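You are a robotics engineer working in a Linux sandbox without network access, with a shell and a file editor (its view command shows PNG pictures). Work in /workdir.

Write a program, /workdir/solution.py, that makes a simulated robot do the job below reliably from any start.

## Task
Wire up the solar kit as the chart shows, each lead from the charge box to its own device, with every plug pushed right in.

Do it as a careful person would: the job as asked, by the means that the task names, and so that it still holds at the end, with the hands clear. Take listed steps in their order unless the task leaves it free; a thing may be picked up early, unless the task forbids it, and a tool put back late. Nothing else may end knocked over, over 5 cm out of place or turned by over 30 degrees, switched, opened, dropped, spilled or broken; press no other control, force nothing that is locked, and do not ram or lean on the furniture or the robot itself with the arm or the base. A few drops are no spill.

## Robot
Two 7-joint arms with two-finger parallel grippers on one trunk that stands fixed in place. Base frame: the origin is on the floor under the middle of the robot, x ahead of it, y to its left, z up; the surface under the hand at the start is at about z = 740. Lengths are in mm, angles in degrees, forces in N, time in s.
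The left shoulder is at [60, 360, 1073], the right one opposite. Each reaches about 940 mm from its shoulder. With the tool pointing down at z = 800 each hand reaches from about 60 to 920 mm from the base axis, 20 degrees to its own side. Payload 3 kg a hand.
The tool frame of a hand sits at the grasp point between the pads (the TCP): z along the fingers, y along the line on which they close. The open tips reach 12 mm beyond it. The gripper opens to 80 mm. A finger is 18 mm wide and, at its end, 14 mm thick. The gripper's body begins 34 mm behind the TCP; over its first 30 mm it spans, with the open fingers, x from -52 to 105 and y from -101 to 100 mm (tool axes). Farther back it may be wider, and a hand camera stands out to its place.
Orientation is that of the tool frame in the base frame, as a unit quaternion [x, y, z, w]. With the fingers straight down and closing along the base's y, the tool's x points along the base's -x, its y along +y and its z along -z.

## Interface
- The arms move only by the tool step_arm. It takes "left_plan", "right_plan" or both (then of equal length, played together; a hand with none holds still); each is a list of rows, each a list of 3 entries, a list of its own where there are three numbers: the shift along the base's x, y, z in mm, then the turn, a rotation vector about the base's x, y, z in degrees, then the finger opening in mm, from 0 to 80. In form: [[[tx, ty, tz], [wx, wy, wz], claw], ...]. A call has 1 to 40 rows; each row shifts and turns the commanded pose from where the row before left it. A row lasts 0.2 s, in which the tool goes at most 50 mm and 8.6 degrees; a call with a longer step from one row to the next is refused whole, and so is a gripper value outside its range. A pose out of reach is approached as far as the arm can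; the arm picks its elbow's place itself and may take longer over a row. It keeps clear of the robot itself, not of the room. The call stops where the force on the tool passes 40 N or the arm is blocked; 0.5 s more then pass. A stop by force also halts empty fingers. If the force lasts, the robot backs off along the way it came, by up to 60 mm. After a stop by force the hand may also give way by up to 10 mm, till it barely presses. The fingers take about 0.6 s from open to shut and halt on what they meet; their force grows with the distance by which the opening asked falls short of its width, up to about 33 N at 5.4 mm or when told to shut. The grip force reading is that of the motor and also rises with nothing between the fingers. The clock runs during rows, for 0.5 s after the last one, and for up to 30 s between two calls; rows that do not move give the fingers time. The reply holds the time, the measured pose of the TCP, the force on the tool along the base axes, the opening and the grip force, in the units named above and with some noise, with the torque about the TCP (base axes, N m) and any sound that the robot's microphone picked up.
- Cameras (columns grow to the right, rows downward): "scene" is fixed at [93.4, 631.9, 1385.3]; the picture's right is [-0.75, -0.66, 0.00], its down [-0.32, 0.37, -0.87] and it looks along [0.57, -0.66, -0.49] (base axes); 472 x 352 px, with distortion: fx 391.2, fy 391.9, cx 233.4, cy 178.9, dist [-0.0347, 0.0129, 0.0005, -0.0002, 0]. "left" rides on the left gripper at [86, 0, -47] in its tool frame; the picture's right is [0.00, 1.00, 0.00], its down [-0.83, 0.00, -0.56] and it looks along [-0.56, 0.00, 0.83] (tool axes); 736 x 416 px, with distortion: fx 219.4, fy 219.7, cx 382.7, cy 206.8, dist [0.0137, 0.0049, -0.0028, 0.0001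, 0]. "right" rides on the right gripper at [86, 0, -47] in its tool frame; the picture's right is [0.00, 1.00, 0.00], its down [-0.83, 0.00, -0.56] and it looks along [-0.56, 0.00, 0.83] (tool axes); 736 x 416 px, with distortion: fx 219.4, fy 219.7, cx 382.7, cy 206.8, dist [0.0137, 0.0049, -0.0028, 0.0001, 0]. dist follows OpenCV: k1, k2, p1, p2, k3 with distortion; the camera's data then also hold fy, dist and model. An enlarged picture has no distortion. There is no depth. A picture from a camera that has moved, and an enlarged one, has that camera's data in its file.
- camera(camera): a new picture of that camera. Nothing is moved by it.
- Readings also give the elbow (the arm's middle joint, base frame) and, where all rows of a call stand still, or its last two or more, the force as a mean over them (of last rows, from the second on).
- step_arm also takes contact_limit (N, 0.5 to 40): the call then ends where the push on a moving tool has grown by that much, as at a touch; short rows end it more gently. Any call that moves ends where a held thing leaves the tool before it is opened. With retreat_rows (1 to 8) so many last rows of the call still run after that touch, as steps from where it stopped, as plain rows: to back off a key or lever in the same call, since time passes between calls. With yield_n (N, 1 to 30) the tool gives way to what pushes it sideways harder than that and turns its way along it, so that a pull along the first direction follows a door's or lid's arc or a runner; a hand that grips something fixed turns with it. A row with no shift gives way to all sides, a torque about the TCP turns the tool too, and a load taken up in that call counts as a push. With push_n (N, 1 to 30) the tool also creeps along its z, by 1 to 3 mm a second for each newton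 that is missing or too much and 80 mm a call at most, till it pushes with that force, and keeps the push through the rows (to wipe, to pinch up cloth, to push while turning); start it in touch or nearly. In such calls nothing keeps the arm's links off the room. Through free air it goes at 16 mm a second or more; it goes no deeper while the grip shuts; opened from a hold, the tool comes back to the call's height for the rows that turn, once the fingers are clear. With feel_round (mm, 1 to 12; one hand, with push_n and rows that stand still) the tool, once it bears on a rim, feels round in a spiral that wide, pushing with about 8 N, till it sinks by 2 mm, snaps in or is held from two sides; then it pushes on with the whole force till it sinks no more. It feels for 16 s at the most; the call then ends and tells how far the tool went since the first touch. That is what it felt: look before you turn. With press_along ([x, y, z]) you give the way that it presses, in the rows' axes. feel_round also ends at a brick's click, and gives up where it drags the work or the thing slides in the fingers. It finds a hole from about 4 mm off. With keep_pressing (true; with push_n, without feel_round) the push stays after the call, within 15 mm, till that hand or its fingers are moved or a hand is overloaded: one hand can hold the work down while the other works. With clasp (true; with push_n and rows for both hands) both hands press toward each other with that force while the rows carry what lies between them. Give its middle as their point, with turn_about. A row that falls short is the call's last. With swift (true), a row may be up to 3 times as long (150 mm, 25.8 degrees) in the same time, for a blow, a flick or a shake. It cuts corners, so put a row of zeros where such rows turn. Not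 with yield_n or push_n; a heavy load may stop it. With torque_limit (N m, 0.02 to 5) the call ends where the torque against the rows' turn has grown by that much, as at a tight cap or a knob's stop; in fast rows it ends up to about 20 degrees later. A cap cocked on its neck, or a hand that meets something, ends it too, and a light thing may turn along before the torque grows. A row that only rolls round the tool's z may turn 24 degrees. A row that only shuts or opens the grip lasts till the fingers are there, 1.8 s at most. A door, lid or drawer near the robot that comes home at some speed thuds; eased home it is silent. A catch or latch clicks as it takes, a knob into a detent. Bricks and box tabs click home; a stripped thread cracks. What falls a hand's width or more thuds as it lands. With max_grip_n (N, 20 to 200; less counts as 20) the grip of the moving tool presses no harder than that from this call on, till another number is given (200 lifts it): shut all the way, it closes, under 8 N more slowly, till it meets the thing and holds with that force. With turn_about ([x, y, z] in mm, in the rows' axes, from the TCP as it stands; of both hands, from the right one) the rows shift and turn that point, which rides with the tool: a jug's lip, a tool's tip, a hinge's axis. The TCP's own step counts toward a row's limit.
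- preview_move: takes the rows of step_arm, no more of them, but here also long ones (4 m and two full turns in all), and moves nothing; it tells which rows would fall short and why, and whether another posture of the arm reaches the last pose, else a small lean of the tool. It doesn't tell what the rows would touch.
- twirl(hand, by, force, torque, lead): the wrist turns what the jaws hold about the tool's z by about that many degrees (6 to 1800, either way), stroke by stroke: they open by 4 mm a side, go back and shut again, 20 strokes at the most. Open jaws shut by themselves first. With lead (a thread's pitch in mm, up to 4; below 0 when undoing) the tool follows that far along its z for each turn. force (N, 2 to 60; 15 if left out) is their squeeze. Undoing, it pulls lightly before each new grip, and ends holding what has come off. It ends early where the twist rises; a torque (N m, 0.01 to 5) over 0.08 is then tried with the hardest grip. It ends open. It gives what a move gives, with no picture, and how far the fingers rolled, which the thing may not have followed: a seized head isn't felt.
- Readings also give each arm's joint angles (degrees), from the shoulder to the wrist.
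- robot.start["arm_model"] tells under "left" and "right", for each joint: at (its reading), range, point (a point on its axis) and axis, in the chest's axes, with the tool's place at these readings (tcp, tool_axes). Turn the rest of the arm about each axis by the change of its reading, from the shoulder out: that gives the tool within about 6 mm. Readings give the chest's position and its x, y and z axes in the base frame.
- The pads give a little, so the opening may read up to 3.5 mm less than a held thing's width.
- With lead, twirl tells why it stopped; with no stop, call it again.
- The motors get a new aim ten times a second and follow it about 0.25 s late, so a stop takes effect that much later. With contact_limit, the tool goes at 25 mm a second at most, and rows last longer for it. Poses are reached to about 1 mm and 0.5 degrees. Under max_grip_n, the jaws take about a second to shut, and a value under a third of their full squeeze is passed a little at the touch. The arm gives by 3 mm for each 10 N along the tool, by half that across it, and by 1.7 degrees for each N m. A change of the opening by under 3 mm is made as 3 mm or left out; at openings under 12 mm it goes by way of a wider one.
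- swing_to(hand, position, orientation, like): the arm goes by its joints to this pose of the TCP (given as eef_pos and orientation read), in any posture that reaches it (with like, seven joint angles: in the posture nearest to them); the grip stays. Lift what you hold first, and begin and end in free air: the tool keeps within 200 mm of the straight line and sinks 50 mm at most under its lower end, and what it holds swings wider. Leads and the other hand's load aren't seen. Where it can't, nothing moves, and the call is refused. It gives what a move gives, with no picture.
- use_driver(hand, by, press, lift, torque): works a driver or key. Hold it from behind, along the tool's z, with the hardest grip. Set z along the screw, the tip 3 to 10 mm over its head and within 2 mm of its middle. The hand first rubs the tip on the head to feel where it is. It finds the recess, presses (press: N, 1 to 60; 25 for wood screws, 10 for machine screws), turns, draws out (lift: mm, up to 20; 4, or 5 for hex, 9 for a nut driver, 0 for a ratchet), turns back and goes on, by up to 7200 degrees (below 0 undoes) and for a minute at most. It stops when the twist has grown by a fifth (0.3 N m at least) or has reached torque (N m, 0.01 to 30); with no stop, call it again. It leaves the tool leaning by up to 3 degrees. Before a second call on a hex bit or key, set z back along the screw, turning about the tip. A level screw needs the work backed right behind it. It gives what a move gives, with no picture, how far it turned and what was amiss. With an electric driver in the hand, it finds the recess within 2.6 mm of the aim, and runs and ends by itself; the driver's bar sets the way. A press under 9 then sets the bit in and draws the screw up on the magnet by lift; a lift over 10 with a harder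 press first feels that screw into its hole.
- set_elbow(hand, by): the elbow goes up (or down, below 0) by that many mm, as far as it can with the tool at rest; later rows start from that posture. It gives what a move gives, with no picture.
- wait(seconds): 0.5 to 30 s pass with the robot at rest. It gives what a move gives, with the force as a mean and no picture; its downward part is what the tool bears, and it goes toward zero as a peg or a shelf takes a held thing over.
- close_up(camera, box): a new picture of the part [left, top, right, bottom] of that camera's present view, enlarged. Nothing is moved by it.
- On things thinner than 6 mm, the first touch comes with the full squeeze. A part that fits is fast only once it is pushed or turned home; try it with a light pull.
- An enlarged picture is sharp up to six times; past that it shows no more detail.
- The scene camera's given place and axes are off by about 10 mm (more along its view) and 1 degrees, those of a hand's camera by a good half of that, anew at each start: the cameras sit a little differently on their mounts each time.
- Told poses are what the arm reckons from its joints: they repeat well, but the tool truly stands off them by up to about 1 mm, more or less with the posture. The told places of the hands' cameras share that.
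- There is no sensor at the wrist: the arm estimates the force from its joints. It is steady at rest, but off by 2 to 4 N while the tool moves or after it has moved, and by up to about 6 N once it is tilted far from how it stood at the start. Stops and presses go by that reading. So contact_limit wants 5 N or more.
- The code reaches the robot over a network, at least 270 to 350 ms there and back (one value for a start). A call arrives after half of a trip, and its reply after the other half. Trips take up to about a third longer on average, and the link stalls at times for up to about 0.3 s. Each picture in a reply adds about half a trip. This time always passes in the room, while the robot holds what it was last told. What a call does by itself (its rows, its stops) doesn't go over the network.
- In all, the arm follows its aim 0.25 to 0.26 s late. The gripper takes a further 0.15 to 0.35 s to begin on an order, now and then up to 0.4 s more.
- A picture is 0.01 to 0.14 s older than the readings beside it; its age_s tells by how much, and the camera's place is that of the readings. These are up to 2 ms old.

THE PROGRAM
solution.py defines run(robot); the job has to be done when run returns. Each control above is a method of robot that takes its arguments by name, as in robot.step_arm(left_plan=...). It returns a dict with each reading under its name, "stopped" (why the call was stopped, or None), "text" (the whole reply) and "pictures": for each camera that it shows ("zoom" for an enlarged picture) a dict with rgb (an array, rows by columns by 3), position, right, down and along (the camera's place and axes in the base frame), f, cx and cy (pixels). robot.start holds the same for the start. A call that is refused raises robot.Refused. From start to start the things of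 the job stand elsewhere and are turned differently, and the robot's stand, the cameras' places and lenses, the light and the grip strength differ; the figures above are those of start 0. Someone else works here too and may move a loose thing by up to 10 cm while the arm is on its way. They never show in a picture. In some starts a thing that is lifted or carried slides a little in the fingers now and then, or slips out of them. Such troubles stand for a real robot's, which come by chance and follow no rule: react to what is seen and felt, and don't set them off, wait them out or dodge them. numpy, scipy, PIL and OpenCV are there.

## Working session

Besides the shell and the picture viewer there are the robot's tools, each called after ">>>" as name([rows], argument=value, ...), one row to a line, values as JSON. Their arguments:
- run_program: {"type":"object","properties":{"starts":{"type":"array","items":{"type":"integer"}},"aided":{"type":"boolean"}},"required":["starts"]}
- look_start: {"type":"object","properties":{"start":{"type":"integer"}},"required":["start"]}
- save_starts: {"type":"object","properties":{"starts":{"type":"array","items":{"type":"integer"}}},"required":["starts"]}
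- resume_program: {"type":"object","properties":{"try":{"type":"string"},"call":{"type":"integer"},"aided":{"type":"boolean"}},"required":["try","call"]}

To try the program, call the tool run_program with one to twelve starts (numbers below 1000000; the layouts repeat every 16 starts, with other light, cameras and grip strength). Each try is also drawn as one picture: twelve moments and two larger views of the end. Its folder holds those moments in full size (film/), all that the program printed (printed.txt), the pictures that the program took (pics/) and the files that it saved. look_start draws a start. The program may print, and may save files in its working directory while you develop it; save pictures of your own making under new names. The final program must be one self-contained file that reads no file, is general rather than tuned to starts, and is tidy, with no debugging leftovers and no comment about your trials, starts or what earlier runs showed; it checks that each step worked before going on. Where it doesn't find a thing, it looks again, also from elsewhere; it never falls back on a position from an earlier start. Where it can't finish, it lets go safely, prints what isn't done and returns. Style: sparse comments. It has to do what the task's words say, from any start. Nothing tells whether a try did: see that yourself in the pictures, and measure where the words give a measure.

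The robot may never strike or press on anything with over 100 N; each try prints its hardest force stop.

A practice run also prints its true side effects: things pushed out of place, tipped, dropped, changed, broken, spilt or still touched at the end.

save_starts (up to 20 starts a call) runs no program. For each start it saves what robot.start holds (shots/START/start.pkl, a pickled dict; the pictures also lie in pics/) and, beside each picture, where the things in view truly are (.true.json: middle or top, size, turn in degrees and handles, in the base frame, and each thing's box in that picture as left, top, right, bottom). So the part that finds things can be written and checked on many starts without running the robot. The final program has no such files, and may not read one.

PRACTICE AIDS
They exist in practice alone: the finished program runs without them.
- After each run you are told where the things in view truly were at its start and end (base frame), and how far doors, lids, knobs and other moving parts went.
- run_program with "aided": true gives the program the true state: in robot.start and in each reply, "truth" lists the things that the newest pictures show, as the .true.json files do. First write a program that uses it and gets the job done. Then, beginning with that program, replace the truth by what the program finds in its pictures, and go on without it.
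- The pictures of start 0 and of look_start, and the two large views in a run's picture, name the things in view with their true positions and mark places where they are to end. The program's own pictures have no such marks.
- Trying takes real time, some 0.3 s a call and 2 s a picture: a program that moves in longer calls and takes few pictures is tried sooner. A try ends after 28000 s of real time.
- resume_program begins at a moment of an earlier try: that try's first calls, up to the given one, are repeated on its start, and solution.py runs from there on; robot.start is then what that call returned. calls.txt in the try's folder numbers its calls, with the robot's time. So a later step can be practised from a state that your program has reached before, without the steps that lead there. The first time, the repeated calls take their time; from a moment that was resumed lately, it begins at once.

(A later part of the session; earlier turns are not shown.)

View /workdir/v/crops.png

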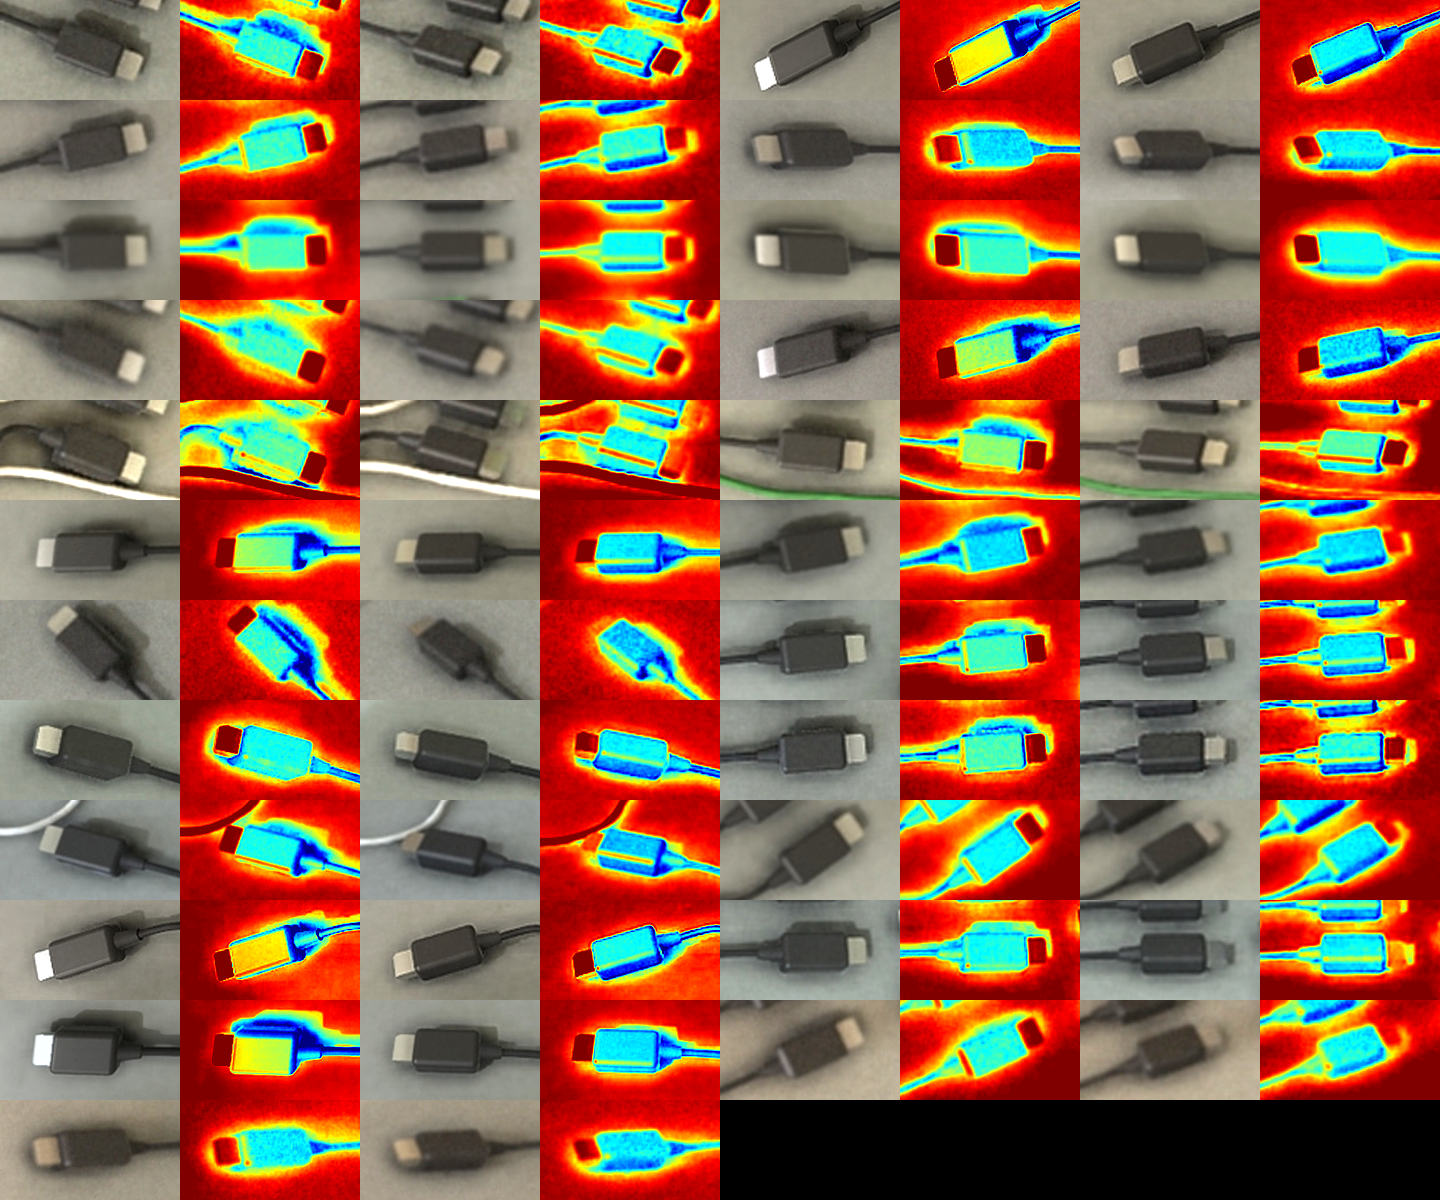

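```bash
cd /workdir && wc -l src/* && cat src/a_core.py
```

```text
  229 src/a_core.py
  153 src/b_kit.py
  224 src/c_sight.py
  187 src/d_plan.py
  187 src/e_hands.py
  207 src/f_job.py
   12 src/m1.py
   45 src/x1.py
   50 src/x2.py
   20 src/x3.py
   54 src/x4.py
    9 src/x5.py
   32 src/x6.py
   41 src/z_dbg.py
 1450 total
"""Wires up the solar kit: each lead from its socket on the charge box to its own device."""
from dataclasses import dataclass, replace
from itertools import product

import cv2
import numpy as np
from scipy import ndimage
from scipy.optimize import least_squares
from scipy.spatial import cKDTree
from scipy.spatial.transform import Rotation

X, Y, Z = np.eye(3)
CHART = {"red": "battery", "yellow": "panel", "white": "lamp", "green": "lantern", "blue": "fan", "black": "radio"}
FACES = {"panel": (0.26, 0.27, 0.27), "lamp": (1.05, 1.04, 1.0), "lantern": (0.3, 0.62, 0.32),
         "fan": (0.24, 0.43, 0.78), "radio": (0.54, 0.37, 0.28)}
PAINT = {"red": (200, 35, 30), "yellow": (225, 185, 30), "white": (225, 225, 220),
         "green": (40, 135, 55), "blue": (35, 85, 185), "black": (35, 35, 38)}
BOX_SOCKETS = dict(zip(PAINT, (100, 60, 20, -20, -60, -100)))
HUES = {"red": (27, 16, 0.95), "yellow": (84, 13, 1.05), "green": (155, 30, 0.45), "blue": (-115, 35, 0.75)}
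FLAT = ("blue", "black")
SOCKET_HEIGHT = 52.0
TABLE_DEPTH, TABLE_HALF_WIDTH = 500.0, 700.0
MOST_MOVES = 28


class Trouble(Exception):
    pass


def turn(axis, degrees):
    return Rotation.from_rotvec(np.multiply(axis, degrees), degrees=True).as_matrix()


def rotvec(R):
    return Rotation.from_matrix(R).as_rotvec(degrees=True)


def wrap(angle):
    return (angle + 180.0) % 360.0 - 180.0


def ramp(value, zero, one):
    return np.clip((value - zero) / (one - zero), 0, 1)


def heading(yaw):
    return turn(Z, yaw) @ X


def tool(yaw, tilt, roll=0.0):
    """Fingers down, leaning by tilt towards the heading yaw, with the camera behind them."""
    return turn(Z, yaw) @ turn(X, roll) @ turn(Y, 180.0 - tilt)


class View:
    """An undistorted picture with the place of its camera."""

    def __init__(self, picture, mount_error):
        self.rgb = np.asarray(picture["rgb"], np.uint8)
        self.f = picture["f"]
        self.middle = np.array([picture["cx"], picture["cy"]])
        self.told_at = np.array(picture["position"], float)
        axes = np.stack([picture["right"], picture["down"], picture["along"]], 1)
        self.told_axes = Rotation.from_matrix(axes).as_matrix()
        self.correct(mount_error)

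    def correct(self, mount_error):
        self.at = self.told_at + self.told_axes @ mount_error[:3]
        self.axes = self.told_axes @ turn(mount_error[3:], 1)

    def project(self, points):
        q = (np.asarray(points) - self.at) @ self.axes
        return q[..., :2] / np.maximum(q[..., 2:], 1e-3) * self.f + self.middle

    def homography(self, origin, across, down):
        lens = np.array([[self.f, 0, self.middle[0]], [0, self.f, self.middle[1]], [0, 0, 1]])
        return lens @ self.axes.T @ np.stack([across, down, origin - self.at], 1)

    def warp(self, image, origin, across, down, shape, border=cv2.BORDER_CONSTANT):
        return cv2.warpPerspective(image, self.homography(origin, across, down), shape[::-1], borderMode=border,
                                   flags=cv2.INTER_LINEAR | cv2.WARP_INVERSE_MAP)

    def plane(self, *grid):
        """The picture laid onto a plane, and where on it the picture has data."""
        seen = self.warp(np.full(self.rgb.shape[:2], 255, np.uint8), *grid) == 255
        return self.warp(self.rgb, *grid, cv2.BORDER_REPLICATE).astype(np.float32), seen


class Arm:
    def __init__(self, robot, name, readings):
        self.robot, self.name, self.readings = robot, name, readings
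        self.side = 1 if name == "left" else -1
        self.opening = float(np.clip(self.read("grip_width"), 0, 80))
        self.shoulder = np.add(robot.start["chest position"], robot.start["arm_model"][name]["point"][0])
        self.kit, self.heard = None, ""
        self.mount_error = np.zeros(6)
        self.lens = robot.start["pictures"][name]
        self.mounts = []
        self.note_mount(View(self.lens, self.mount_error))

    def read(self, what):
        return np.array(self.readings[f"{self.name}_{what}"], float)

    @property
    def at(self):
        return self.read("eef_pos")

    @property
    def axes(self):
        return Rotation.from_quat(self.read("orientation")).as_matrix()

    def note_mount(self, view):
        self.mounts.append((self.axes.T @ (view.told_at - self.at), self.axes.T @ view.told_axes))
        self.mount_at = np.mean([m[0] for m in self.mounts], 0)
        self.mount_axes = Rotation.from_matrix([m[1] for m in self.mounts]).mean().as_matrix()

    def pose(self, at, yaw, tilt):
        """A pose of the tool, from the kit's frame to the base's."""
        return self.kit.base(at), tool(self.kit.yaw + yaw, tilt)

    def unwound(self, yaw):
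        """The same heading, within the turn that the wrist can make."""
        return wrap(yaw + 50 * self.side) - 50 * self.side

    @property
    def yaw(self):
        across = self.axes[:, 1]
        return self.unwound(np.degrees(np.arctan2(-across[0], across[1])) - self.kit.yaw)

    @property
    def tilt(self):
        return np.degrees(np.arcsin(-self.axes[2, 0]))

    @property
    def place(self):
        return self.kit.local(self.at)

    def strain(self, at, yaw, tilt=28):
        """A cost that rises as a place and heading in the kit's frame near the end of the arm's reach."""
        way = self.kit.base(at) - self.shoulder
        twist = (self.unwound(yaw) - np.degrees(np.arctan2(way[..., 1], way[..., 0]))) * self.side
        to_wrist = np.linalg.norm(way[..., :2], axis=-1) - 210 * np.sin(np.radians(tilt)) * np.cos(np.radians(twist))
        return 30 * (ramp(twist, 95, 135) ** 2 + ramp(twist, -150, -200) ** 2 + ramp(to_wrist, 760, 815) ** 2)

    def within_reach(self, at, R):
        """The pose, drawn in level towards the shoulder if the arm would be at full stretch."""
        way = at - R[:, 2] * 210 - self.shoulder
        spare = np.sqrt(775 ** 2 - way[2] ** 2) / np.linalg.norm(way[:2])
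        return at - way * (1, 1, 0) * max(1 - spare, 0), R

    def rows(self, poses, step=40.0, spin=8.0):
        rows, p0, R0 = [], self.at, self.axes
        for p, R in poses:
            shift, twist = np.asarray(p) - p0, rotvec(R @ R0.T)
            n = int(max(np.linalg.norm(shift) / step, np.linalg.norm(twist) / spin)) + 1
            rows += [[(shift / n).tolist(), (twist / n).tolist(), self.opening]] * n
            p0, R0 = np.asarray(p), R
        return rows

    def still(self, n):
        return [[[0.0] * 3, [0.0] * 3, self.opening]] * n

    def note(self, reply):
        self.readings.update(reply)
        self.heard += " ".join(line for line in reply["text"].splitlines() if line.startswith("heard"))
        dbg_move(self, reply)  #DBG
        return reply

    def play(self, rows, **options):
        """Runs the rows and returns why they were stopped, if they were."""
        for i in range(0, len(rows), 40):
            reply = self.note(self.robot.step_arm(**{f"{self.name}_plan": rows[i:i + 40]}, **options))
            if reply["stopped"]:
                return reply["stopped"]
        return None

    def go(self, *poses, step=40.0, spin=8.0, settle=0, **options):
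        return self.play(self.rows(poses, step, spin) + self.still(settle), **options)

    def reaches(self, *poses):
        rows = self.rows(poses, step=400.0, spin=70.0)
        reply = self.robot.preview_move(**{f"{self.name}_plan": rows})
        if "fall short" in reply["text"]: dbg(reply["text"])  #DBG
        return "fall short" not in reply["text"]

    def raise_elbow(self):
        if abs(self.read("joint angles")[2]) > 25:
            self.note(self.robot.set_elbow(hand=self.name, by=250))

    def is_at(self, at, R):
        return np.linalg.norm(self.at - at) < 6 and np.linalg.norm(rotvec(R @ self.axes.T)) < 4

    def rest(self):
        """Takes the hand out of the other arm's way, with the elbow up."""
        at, R = self.shoulder + (340, 190 * self.side, -20), tool(0, 0)
        self.go(((self.at + at) / 2, tool(self.yaw / 2 if self.kit else 0, 0)), (at, R))
        if not self.is_at(at, R):
            self.note(self.robot.swing_to(hand=self.name, position=at.tolist(), orientation=[0.0, 1.0, 0.0, 0.0],
                                          like=[0.0, -20.0, 0.0, 130.0, 0.0, 70.0, 0.0]))
        if not self.is_at(at, R):
            raise Trouble(f"the {self.name} arm is stuck")
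        self.raise_elbow()

    def grip(self, opening, **options):
        self.opening = float(opening)
        self.play(self.still(2), **options)
        return float(self.read("grip_width"))

    def look(self, points):
        """An enlarged picture of the part of the view that holds these points."""
        axes = self.axes @ self.mount_axes
        q = (np.asarray(points) - self.at - self.axes @ self.mount_at) @ axes - self.mount_error[:3]
        q = q @ turn(self.mount_error[3:], 1)
        pixels = q[:, :2] / np.maximum(q[:, 2:], 1.0) * self.lens["f"] + [self.lens["cx"], self.lens["cy"]]
        full = np.array(self.lens["rgb"].shape[1::-1])
        low, high = np.clip(pixels.min(0), 0, full), np.clip(pixels.max(0), 0, full)
        size = full * np.clip(((high - low) / full).max(), 1 / 6, 0.98)
        low = np.clip((low + high - size) / 2, 0, full - size)
        box = [int(v) for v in (*low, *(low + size))]
        view = View(self.robot.close_up(camera=self.name, box=box)["pictures"]["zoom"], self.mount_error)
        if len(self.mounts) < 30:
            self.note_mount(view)
        return view


def around(centre, half):
    return np.asarray(centre) + np.array([[a, b, c] for a in (-1, 1) for b in (-1, 1) for c in (-1, 1)]) * half
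```

```bash
cd /workdir && cat src/b_kit.py
```

```text
# ---- the sockets ----

def plate_pattern(flat, u, v, ground, plate=185.0):
    """A socket's light plate and dark hole, drawn over the coordinates u, v (mm from its middle)."""
    def inside(distance):
        return np.clip(0.5 - distance / 0.6, 0, 1)[..., None]

    hole = np.maximum(abs(u) - 7.0, abs(v) - 3.2) if flat else np.hypot(u, v) - 3.6
    image = ground + (plate - ground) * inside(np.maximum(abs(u) - 11, abs(v) - 8))
    return (image + (40.0 - image) * inside(hole)).astype(np.float32)


def box_pattern():
    """The front of the charge box at 1 mm a pixel: six sockets, each under the colour of its lead."""
    v, u = np.mgrid[42:-17:-1, 122:-123:-1].astype(float)
    image = np.full(u.shape + (3,), 80.0)
    for colour, y in BOX_SOCKETS.items():
        image = plate_pattern(colour in FLAT, u - y, v, image)
        image[(abs(u - y) <= 16) & (abs(v - 33) <= 5)] = PAINT[colour]
    return cv2.GaussianBlur(image, (0, 0), 1.2)


def best_match(image, pattern):
    """Score and sub-pixel place (column, row) of the pattern's corner."""
    scores = cv2.matchTemplate(image, pattern, cv2.TM_CCOEFF_NORMED)
    _, score, _, (c, r) = cv2.minMaxLoc(scores)
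    if not (0 < r < scores.shape[0] - 1 and 0 < c < scores.shape[1] - 1):
        return 0.0, np.array([c, r], float)
    fine = [(a - b) / min(2 * (a - 2 * m + b), -1e-9) for a, m, b in (scores[r, c - 1:c + 2], scores[r - 1:r + 2, c])]
    return score, np.array([c, r]) + fine


def find_box(view, guess, yaw, reach):
    """The middle of the box's row of sockets, sought within reach (ahead, aside, up) of a guess."""
    ahead, left = heading(yaw), heading(yaw + 90)
    pattern, best = box_pattern(), (0.0, None)
    shape = (pattern.shape[0] + 2 * reach[2], pattern.shape[1] + 2 * reach[1])
    for depth in np.arange(-reach[0], reach[0] + 1, 4.0):
        corner = guess + ahead * depth + left * reach[1] + Z * reach[2]
        image, seen = view.plane(corner + left * 122 + Z * 42, -left, -Z, shape)
        image[~seen] = 80
        score, (c, r) = best_match(cv2.GaussianBlur(image, (0, 0), 1.0), pattern)
        if score > best[0]:
            best = score, corner - left * c - Z * r
    return best[1] if best[0] > 0.5 else None


def find_plate(view, guess, yaw, flat, reach=5.0, pale=False):
    """The middle of a socket on the upright plane through the guess."""
    left, cell = heading(yaw + 90), 0.2
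    v, u = np.mgrid[50:-51:-1, 70:-71:-1] * cell
    pattern = plate_pattern(flat, u, v, np.full(u.shape + (1,), 205.0 if pale else 70.0))[..., 0]
    n = int(reach / cell)
    corner = guess + (left + Z) * n * cell
    image, seen = view.plane(corner + left * 14 + Z * 10, -left * cell, -Z * cell, (101 + 2 * n, 141 + 2 * n))
    score, (c, r) = best_match(cv2.GaussianBlur(image.min(2), (0, 0), 1.0), cv2.GaussianBlur(pattern, (0, 0), 1.5))
    if score < 0.75 or not seen[int(r):int(r) + 101, int(c):int(c) + 141].all():
        return None
    return corner - (left * c + Z * r) * cell


def box_sightings(view, middle, yaw):
    sightings = []
    for colour, y in BOX_SOCKETS.items():
        place = find_plate(view, middle + heading(yaw + 90) * y, yaw, colour in FLAT)
        if place is not None:
            sightings.append((y, *view.project(place)))
    return np.array(sightings)


def adjust(seen, middle, yaw):
    """The camera's mounting error and the box's place that best explain all sightings."""
    def misfit(x):
        parts = [x[:3] / 30.0, x[3:6] / 2.0, x[9:] / 30.0]
        for view, sightings in seen:
            view.correct(x[:6])
            places = x[6:9] + sightings[:, :1] * heading(x[9] + 90)
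            parts.append((view.project(places) - sightings[:, 1:]).ravel() * 250.0 / view.f)
        return np.concatenate(parts)

    fit = least_squares(misfit, np.r_[np.zeros(6), middle, yaw], loss="soft_l1", f_scale=0.5)
    return fit.x[:6], fit.x[6:9], fit.x[9], np.sqrt(np.mean(misfit(fit.x)[7:] ** 2))


class Kit:
    """The kit as one arm and its camera see it. Its frame: x into the sockets, y to the left, z up from the table."""

    def __init__(self, middle, yaw):
        self.middle, self.yaw = middle, yaw
        self.axes = turn(Z, yaw)
        self.origin = middle - Z * SOCKET_HEIGHT

    def base(self, points):
        return self.origin + np.asarray(points, float) @ self.axes.T

    def local(self, points):
        return (np.asarray(points) - self.origin) @ self.axes


def facing(arm, target, R, distance):
    """The pose that shows the target clear of the fingers."""
    ray = R @ arm.mount_axes @ turn(X, 6) @ Z
    return target - ray * distance - R @ arm.mount_at, R


def calibrate(arm, middle):
    """Looks at the charge box from several sides to learn how the camera sits on the hand."""
    seen, yaw, error = [], 0.0, np.inf
    arm.opening = 80.0
    for distance, swing, tilt, roll in ((340, 0, 20, 0), (270, -35, 30, 0), (270, 35, 30, 0), (260, 0, 30, 30),
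                                        (260, 0, 30, -30), (330, 0, 5, 0), (210, 0, 40, 0), (215, 0, 28, 0)):
        arm.go(facing(arm, middle, tool(yaw + swing * arm.side, tilt, roll), distance))
        view = arm.look(around(middle + Z * 12, (10, 140, 45)))
        found = find_box(view, middle, yaw, (28, 25, 25) if seen else (60, 60, 45))
        sightings = [] if found is None else box_sightings(view, found, yaw)
        if len(sightings) >= 3:
            seen.append((view, sightings))
            arm.mount_error, middle, yaw, error = adjust(seen, found, yaw)
    dbg('calib', arm.name, [len(s) for _, s in seen], arm.mount_error, middle, yaw, error)  #DBG
    if len(seen) < 5 or error > 1.0:
        raise Trouble(f"the {arm.name} camera could not measure the charge box")
    return Kit(middle, yaw)


def device_lead(view, kit, place):
    """The lead that the chart gives to the device round this socket, which is known by its face."""
    face = view.plane(place + kit.axes @ [0, 20, 50], -kit.axes[:, 1], -Z, (75, 41))[0] + 8
    plate = np.median(face[[44, 56], 12:29], (0, 1))
    paint = np.log(np.median(face[62:72, 12:29], (0, 1)) / plate)
    device = min(FACES, key=lambda name: np.linalg.norm(paint - np.log(FACES[name])) + 2 * np.std(paint - np.log(FACES[name])))
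    lettering = np.log(face[3:13] / plate)
    if device == "panel" and np.mean(lettering[..., 1] - lettering[..., 2] > 0.45) > 0.08:
        device = "battery"
    return next(colour for colour in CHART if CHART[colour] == device)


def find_devices(arm, kit, distance):
    """The sockets of the devices on this arm's side of the charge box, by the colour of their lead."""
    sightings = {}
    for middle in arm.side * np.array([200, 310, 420]):
        arm.go(facing(arm, kit.base([0, middle, SOCKET_HEIGHT]), tool(kit.yaw, 26), distance))
        view = arm.look(kit.base(around((0, middle, 65), (5, 90, 45))))
        for y in middle + arm.side * np.arange(-64, 65, 8):
            guess = kit.base([0, y, SOCKET_HEIGHT])
            for flat, pale in ((False, False), (True, False), (False, True)):
                place = find_plate(view, guess, kit.yaw, flat, pale=pale)
                colour = None if place is None else device_lead(view, kit, place)
                if colour and (colour in FLAT, CHART[colour] == "lamp") == (flat, pale):
                    sightings.setdefault(colour, []).append(kit.local(place))
    dbg('devices', {c: np.array(p) for c, p in sightings.items()})  #DBG
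    return {colour: np.median(places, 0) for colour, places in sightings.items() if np.ptp(places, axis=0).max() < 5}
```

```bash
cd /workdir && cat src/c_sight.py
```

```text
# ---- the leads ----

TIP_LIKENESS, SHADOW_LIKENESS = {"white": 0.4}, {"black": 0.5}


def body_half(colour):
    return np.array([15.0, 9.0, 6.0] if colour in FLAT else [15.0, 7.0, 7.0])


class Plug:
    """A plug in the kit's frame: x, y, z of its body's middle, then yaw, pitch and roll. Its own x is its tip's way."""

    def __init__(self, colour, pose):
        self.colour, self.pose, self.half = colour, np.array(pose, float), body_half(colour)
        self.at, self.yaw = self.pose[:3], wrap(self.pose[3])
        self.axes = Rotation.from_euler("ZYX", self.pose[3:], degrees=True).as_matrix()
        self.score, self.cord = 0.0, np.zeros((0, 3))
        trust = ramp(self.at[2] - self.half[2], 1.0, 2.0)
        self.raised, self.sag = trust * (self.at[2] - self.half[2]), trust * self.pose[4]

    def outline(self, eye, rays):
        """How much of each ray's pixel the body with its sleeve, and the metal tip, cover."""
        eye, rays = (eye - self.at) @ self.axes, rays @ self.axes
        j, k = [1, 2, 0], [2, 0, 1]
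        a, b = rays[:, j], rays[:, k]
        length = np.hypot(a, b) + 1e-9
        a, b = a / length, b / length

        def cover(x, half, radius):
            o, h = eye - X * x, np.subtract(half, radius)
            gaps = abs(o[j] * b - o[k] * a) - h[j] * abs(b) - h[k] * abs(a)
            return 0.5 - 0.5 * np.tanh((gaps.max(1) - radius) / 1.0)

        tip = (5, 6, 2.3) if self.colour in FLAT else (5, 2.7, 2.7)
        body, tip = np.maximum(cover(0, self.half, 2.2), cover(-19, (6, 3.7, 3.7), 3.0)), cover(20, tip, 1.5)
        return (body * (1 - tip), tip) if eye[0] > 15 else (body, tip * (1 - body))

    def points(self):
        body = np.mgrid[-1:1:7j, -1:1:3j, -1:1:3j].reshape(3, -1).T * self.half
        ends = [[x, y, z] for x in (-24, -20, 20, 24) for y in (-3.5, 3.5) for z in (-2, 3)]
        return self.at + np.vstack([body, ends]) @ self.axes.T


class Shot:
    """A view of the table in the kit's frame, with each pixel's likeness to the colours of the leads."""

    def __init__(self, view, kit):
        self.view, self.kit, self.eye = view, kit, kit.local(view.at)
        v, u = np.indices(view.rgb.shape[:2], np.float32)
        self.rays = np.dstack([u - view.middle[0], v - view.middle[1], u * 0 + view.f]) @ (view.axes.T @ kit.axes)
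        x, y = (self.eye[i] + self.rays[..., i] * self.eye[2] / np.maximum(-self.rays[..., 2], 1e-3) for i in (0, 1))
        self.within_edges = (x > 4 - TABLE_DEPTH) & (abs(y) < TABLE_HALF_WIDTH - 4)
        self.on_table = self.within_edges & (x < -17)
        level = np.log(cv2.GaussianBlur(view.rgb.astype(np.float32), (0, 0), 0.6) + 8)
        table = self.table_level(level)
        unshaded = cv2.blur(cv2.morphologyEx(table, cv2.MORPH_CLOSE, np.ones((21, 21))), (5, 5))
        self.masks = self.colours(*(level - cv2.resize(t, level.shape[1::-1]) for t in (table, unshaded)))

    def table_level(self, level):
        """The bare table's colour at each pixel, shadows included."""
        small, bare = level[2::4, 2::4], self.on_table[2::4, 2::4]
        table = np.median(small[bare], 0)
        for size, spread in ((15, 9.0), (9, 0.3)):
            off = small - table
            bare = bare & (np.ptp(off, axis=2) < 0.22) & (abs(off.mean(2)) < spread)
            nearest = ndimage.distance_transform_edt(~bare, return_distances=False, return_indices=True)
            table = cv2.medianBlur(((small[tuple(nearest)] - 2) * 70 + 0.5).astype(np.uint8), size) / 70 + 2
        return cv2.blur(table.astype(np.float32), (3, 3))

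    def colours(self, off, off_unshaded):
        light, a, b = off.mean(2), off[..., 0] - off[..., 1], (off[..., 0] + off[..., 1]) / 2 - off[..., 2]
        hue, strength = np.degrees(np.arctan2(b, a)), np.hypot(a, b)
        grey = ramp(strength, 0.3, 0.15)
        masks = {"white": ramp(light, 0.05, 0.45) * grey,
                 "black": ramp(off_unshaded.mean(2), -0.1, -0.65) * grey * self.on_table}
        for colour, (middle, width, full) in HUES.items():
            masks[colour] = ramp(strength, 0.15 * full, full) * ramp(abs(wrap(hue - middle)), width + 8, width)
        return {colour: mask * self.within_edges for colour, mask in masks.items()}

    def window(self, plug):
        corners = self.view.project(self.kit.base(around(plug.at, (32, 32, 10))))
        low, high = np.maximum(corners.min(0), 0).astype(int), np.maximum(corners.max(0), 0).astype(int)
        return np.s_[low[1]:high[1], low[0]:high[0]]

    def without(self, plugs, colour):
        mask = self.masks[colour].copy()
        for plug in plugs:
            window = self.window(plug)
            covered = np.max(plug.outline(self.eye, self.rays[window].reshape(-1, 3)), 0)
            mask[window] *= covered.reshape(mask[window].shape) < 0.02
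        return mask


def fit_plug(plug, shots, known=()):
    """The pose near this one whose outline best matches the colour in all shots."""
    data = []
    for shot in shots:
        window = shot.window(plug)
        rays = shot.rays[window].reshape(-1, 3)
        nearest = (plug.at - shot.eye) @ rays.T / (rays ** 2).sum(1)
        passing = (shot.eye + rays * nearest[:, None] - plug.at) @ plug.axes
        near = np.flatnonzero((abs(passing[:, 0]) < 28) & (np.hypot(passing[:, 1], passing[:, 2]) < 16))
        near = np.random.default_rng(0).permutation(near)[:900]
        masks = {colour: mask[window].ravel()[near] for colour, mask in shot.masks.items()}
        own = masks.pop(plug.colour)
        foreign = np.max([ramp(m, 0.75, 1.0) if colour == "black" else m for colour, m in masks.items()], 0)
        free = 1 - np.max([p.outline(shot.eye, rays[near])[0] for p in known] + [0 * own], 0)
        data.append((shot.eye, rays[near], own * free, 1 - foreign, free))

    def compare(trial):
        parts = []
        for eye, rays, own, clear, free in data:
            body, tip = trial.outline(eye, rays)
            parts.append([body * free, tip, own, clear])
        return np.hstack(parts)

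    def misfit(pose):
        trial = Plug(plug.colour, pose)
        body, tip, own, weight = compare(trial)
        expected = body + TIP_LIKENESS.get(plug.colour, 0) * tip + SHADOW_LIKENESS.get(plug.colour, 0) * (1 - body - tip)
        sunk = max(abs(trial.axes[2]) @ (trial.half - 2.2) + 2.2 - pose[2], 0)
        return np.r_[(pose - plug.pose) / (6, 6, 3, 30, 5, 5), 5 * sunk, (expected - own) * weight]

    fit = least_squares(misfit, plug.pose, method="lm", x_scale=(1, 1, 1, 4, 4, 6), ftol=2e-3, max_nfev=70)
    found = Plug(plug.colour, fit.x)
    body, tip, own, weight = compare(found)
    inside, outside = body * weight, (1 - body + (8 if plug.colour in FLAT else 0) * tip) * weight
    found.score = inside @ own / (inside.sum() + 20) - outside @ own / (outside.sum() + 20)
    return found


class Scene:
    """The loose plugs and the cords on the table, from shots taken from several places."""
    CELL = 2.0
    LOW, HIGH = np.arange(2.0, 18, 3), np.arange(21.0, 58, 4)

    def __init__(self, shots, middle, half, loose):
        self.shots, self.middle, self.half = shots, middle, half
        self.corner = middle - 1.35 * half
        self.shape = tuple(int(size / self.CELL) for size in np.minimum(middle + 1.35 * half, (-10, np.inf)) - self.corner)
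        self.plugs, self.cords = [], {}
        for colour in PAINT:
            hull = self.hull([shot.masks[colour] for shot in shots], self.LOW)
            plugs = self.find_plugs(colour, hull, loose[colour])
            likeness, height = self.cord_map(colour, plugs)
            for plug in plugs:
                plug.cord = self.follow_cord(plug, likeness, height)[0]
            self.plugs += plugs
            self.cords[colour] = self.ridge(likeness, height, 0.7 if colour == "black" else 0.35)

    def grid(self, kit, z):
        return kit.base([*self.corner, z]), kit.axes[:, 1] * self.CELL, kit.axes[:, 0] * self.CELL

    def hull(self, masks, heights):
        """How far all shots agree on the colour, for each place at each height."""
        return np.min([[shot.view.warp(mask, *self.grid(shot.kit, z), self.shape) for z in heights]
                       for shot, mask in zip(self.shots, masks)], 0)

    def find_plugs(self, colour, hull, count):
        yaws = np.arange(0, 180, 15.0)
        u, v = np.mgrid[-21:22:3, -12:13:3].reshape(2, -1)
        width = body_half(colour)[1]
        solid = (abs(u) < 15) & (abs(v) < width)
        empty = (abs(u) > 15) & (abs(v) > 4) | (abs(v) > width)
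        weights = solid / solid.sum() - 0.7 * empty / empty.sum()
        offsets = np.stack([turn(Z, yaw)[:2, :2] @ [u, v] for yaw in yaws], 1) / self.CELL
        guesses = []
        for z, layer in zip(self.LOW[2::2], hull[2::2]):
            thick = cv2.blur(layer, (5, 5))
            for cell in np.argwhere(thick > 0.45)[:1000 * count]:
                scores = ndimage.map_coordinates(layer, offsets + cell[:, None, None], order=1) @ weights
                guesses.append((scores.max() - z / 100, [*(self.corner + cell * self.CELL), z, yaws[scores.argmax()], 0, 0]))
        plugs, tried = [], []
        for _, pose in sorted(guesses, reverse=True):
            if len(plugs) == count or len(tried) > count + 1:
                break
            if not any((abs((pose[:3] - p.at) @ p.axes)[:2] < (20, 11)).all() for p in tried):
                tried.append(self.either_way(Plug(colour, pose), plugs, hull[:3].max(0)))
                if tried[-1].score > 0.35:
                    plugs.append(tried[-1])
        return plugs

    def either_way(self, guess, known, likeness):
        """Fits the plug both ways round and keeps the way that has its cord behind it."""
        ahead = fit_plug(guess, self.shots, known)
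        back = fit_plug(Plug(guess.colour, [*ahead.at, ahead.yaw + 180, 0, 0]), self.shots, known)
        merits = [plug.score + 0.2 * self.follow_cord(plug, likeness, likeness, 10)[1] for plug in (ahead, back)]
        ahead.other = back.other = abs(merits[0] - merits[1])  #DBG
        return ahead if merits[0] > merits[1] else back

    def cord_map(self, colour, plugs):
        """Seen from above: how like this cord each place is, and at what height."""
        masks = [shot.without(plugs, colour) for shot in self.shots]
        low = self.hull(masks, self.LOW)
        lying = cv2.dilate(low[0], np.ones((3, 3)))
        for shot, mask in zip(self.shots, masks):
            onto_picture = shot.view.homography(*self.grid(shot.kit, self.LOW[0]))
            mask *= cv2.warpPerspective(lying, onto_picture, mask.shape[::-1]) < 0.35
        hull = np.vstack([low, self.hull(masks, self.HIGH)])
        level = np.argmax([cv2.GaussianBlur(layer ** 2, (0, 0), 1.5) for layer in hull], 0)
        return np.take_along_axis(hull, level[None], 0)[0], np.r_[self.LOW, self.HIGH][level]

    def ridge(self, likeness, height, least):
        found = (likeness > least) & (likeness > 0.8 * cv2.dilate(likeness, np.ones((3, 3))))
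        found &= likeness - cv2.morphologyEx(likeness, cv2.MORPH_OPEN, np.ones((7, 7))) > 0.3
        points = np.c_[self.corner + np.argwhere(found) * self.CELL, np.where(height > 6, height, 2)[found]]
        return points[(points[:, 0] < -18) & (points[:, 0] < -0.6 * points[:, 2])]

    def follow_cord(self, plug, likeness, height, steps=50):
        """Points 5 mm apart along the cord from the plug's sleeve on, and how plain it was to see."""
        point, yaw, path, total = (plug.at - plug.axes[:, 0] * 25)[:2], plug.yaw + 180, [], 0.0
        bends = np.arange(-36, 37, 4.0)
        while len(path) < steps:
            ways = np.stack([np.cos(np.radians(yaw + bends)), np.sin(np.radians(yaw + bends))])
            cells = ((point - self.corner)[:, None, None] + ways[..., None] * np.arange(3, 22, 2.0)) / self.CELL
            scores = ndimage.map_coordinates(likeness, cells, order=1).mean(1) - abs(bends) / 400
            best = scores.argmax()
            if scores[best] < 0.12 and len(path) > 3:
                break
            point, yaw, total = point + ways[:, best] * 5, yaw + bends[best], total + scores[best]
            path.append([*point, np.median(ndimage.map_coordinates(height, cells[:, best, :3], order=0))])
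        return np.array(path), total / steps
```

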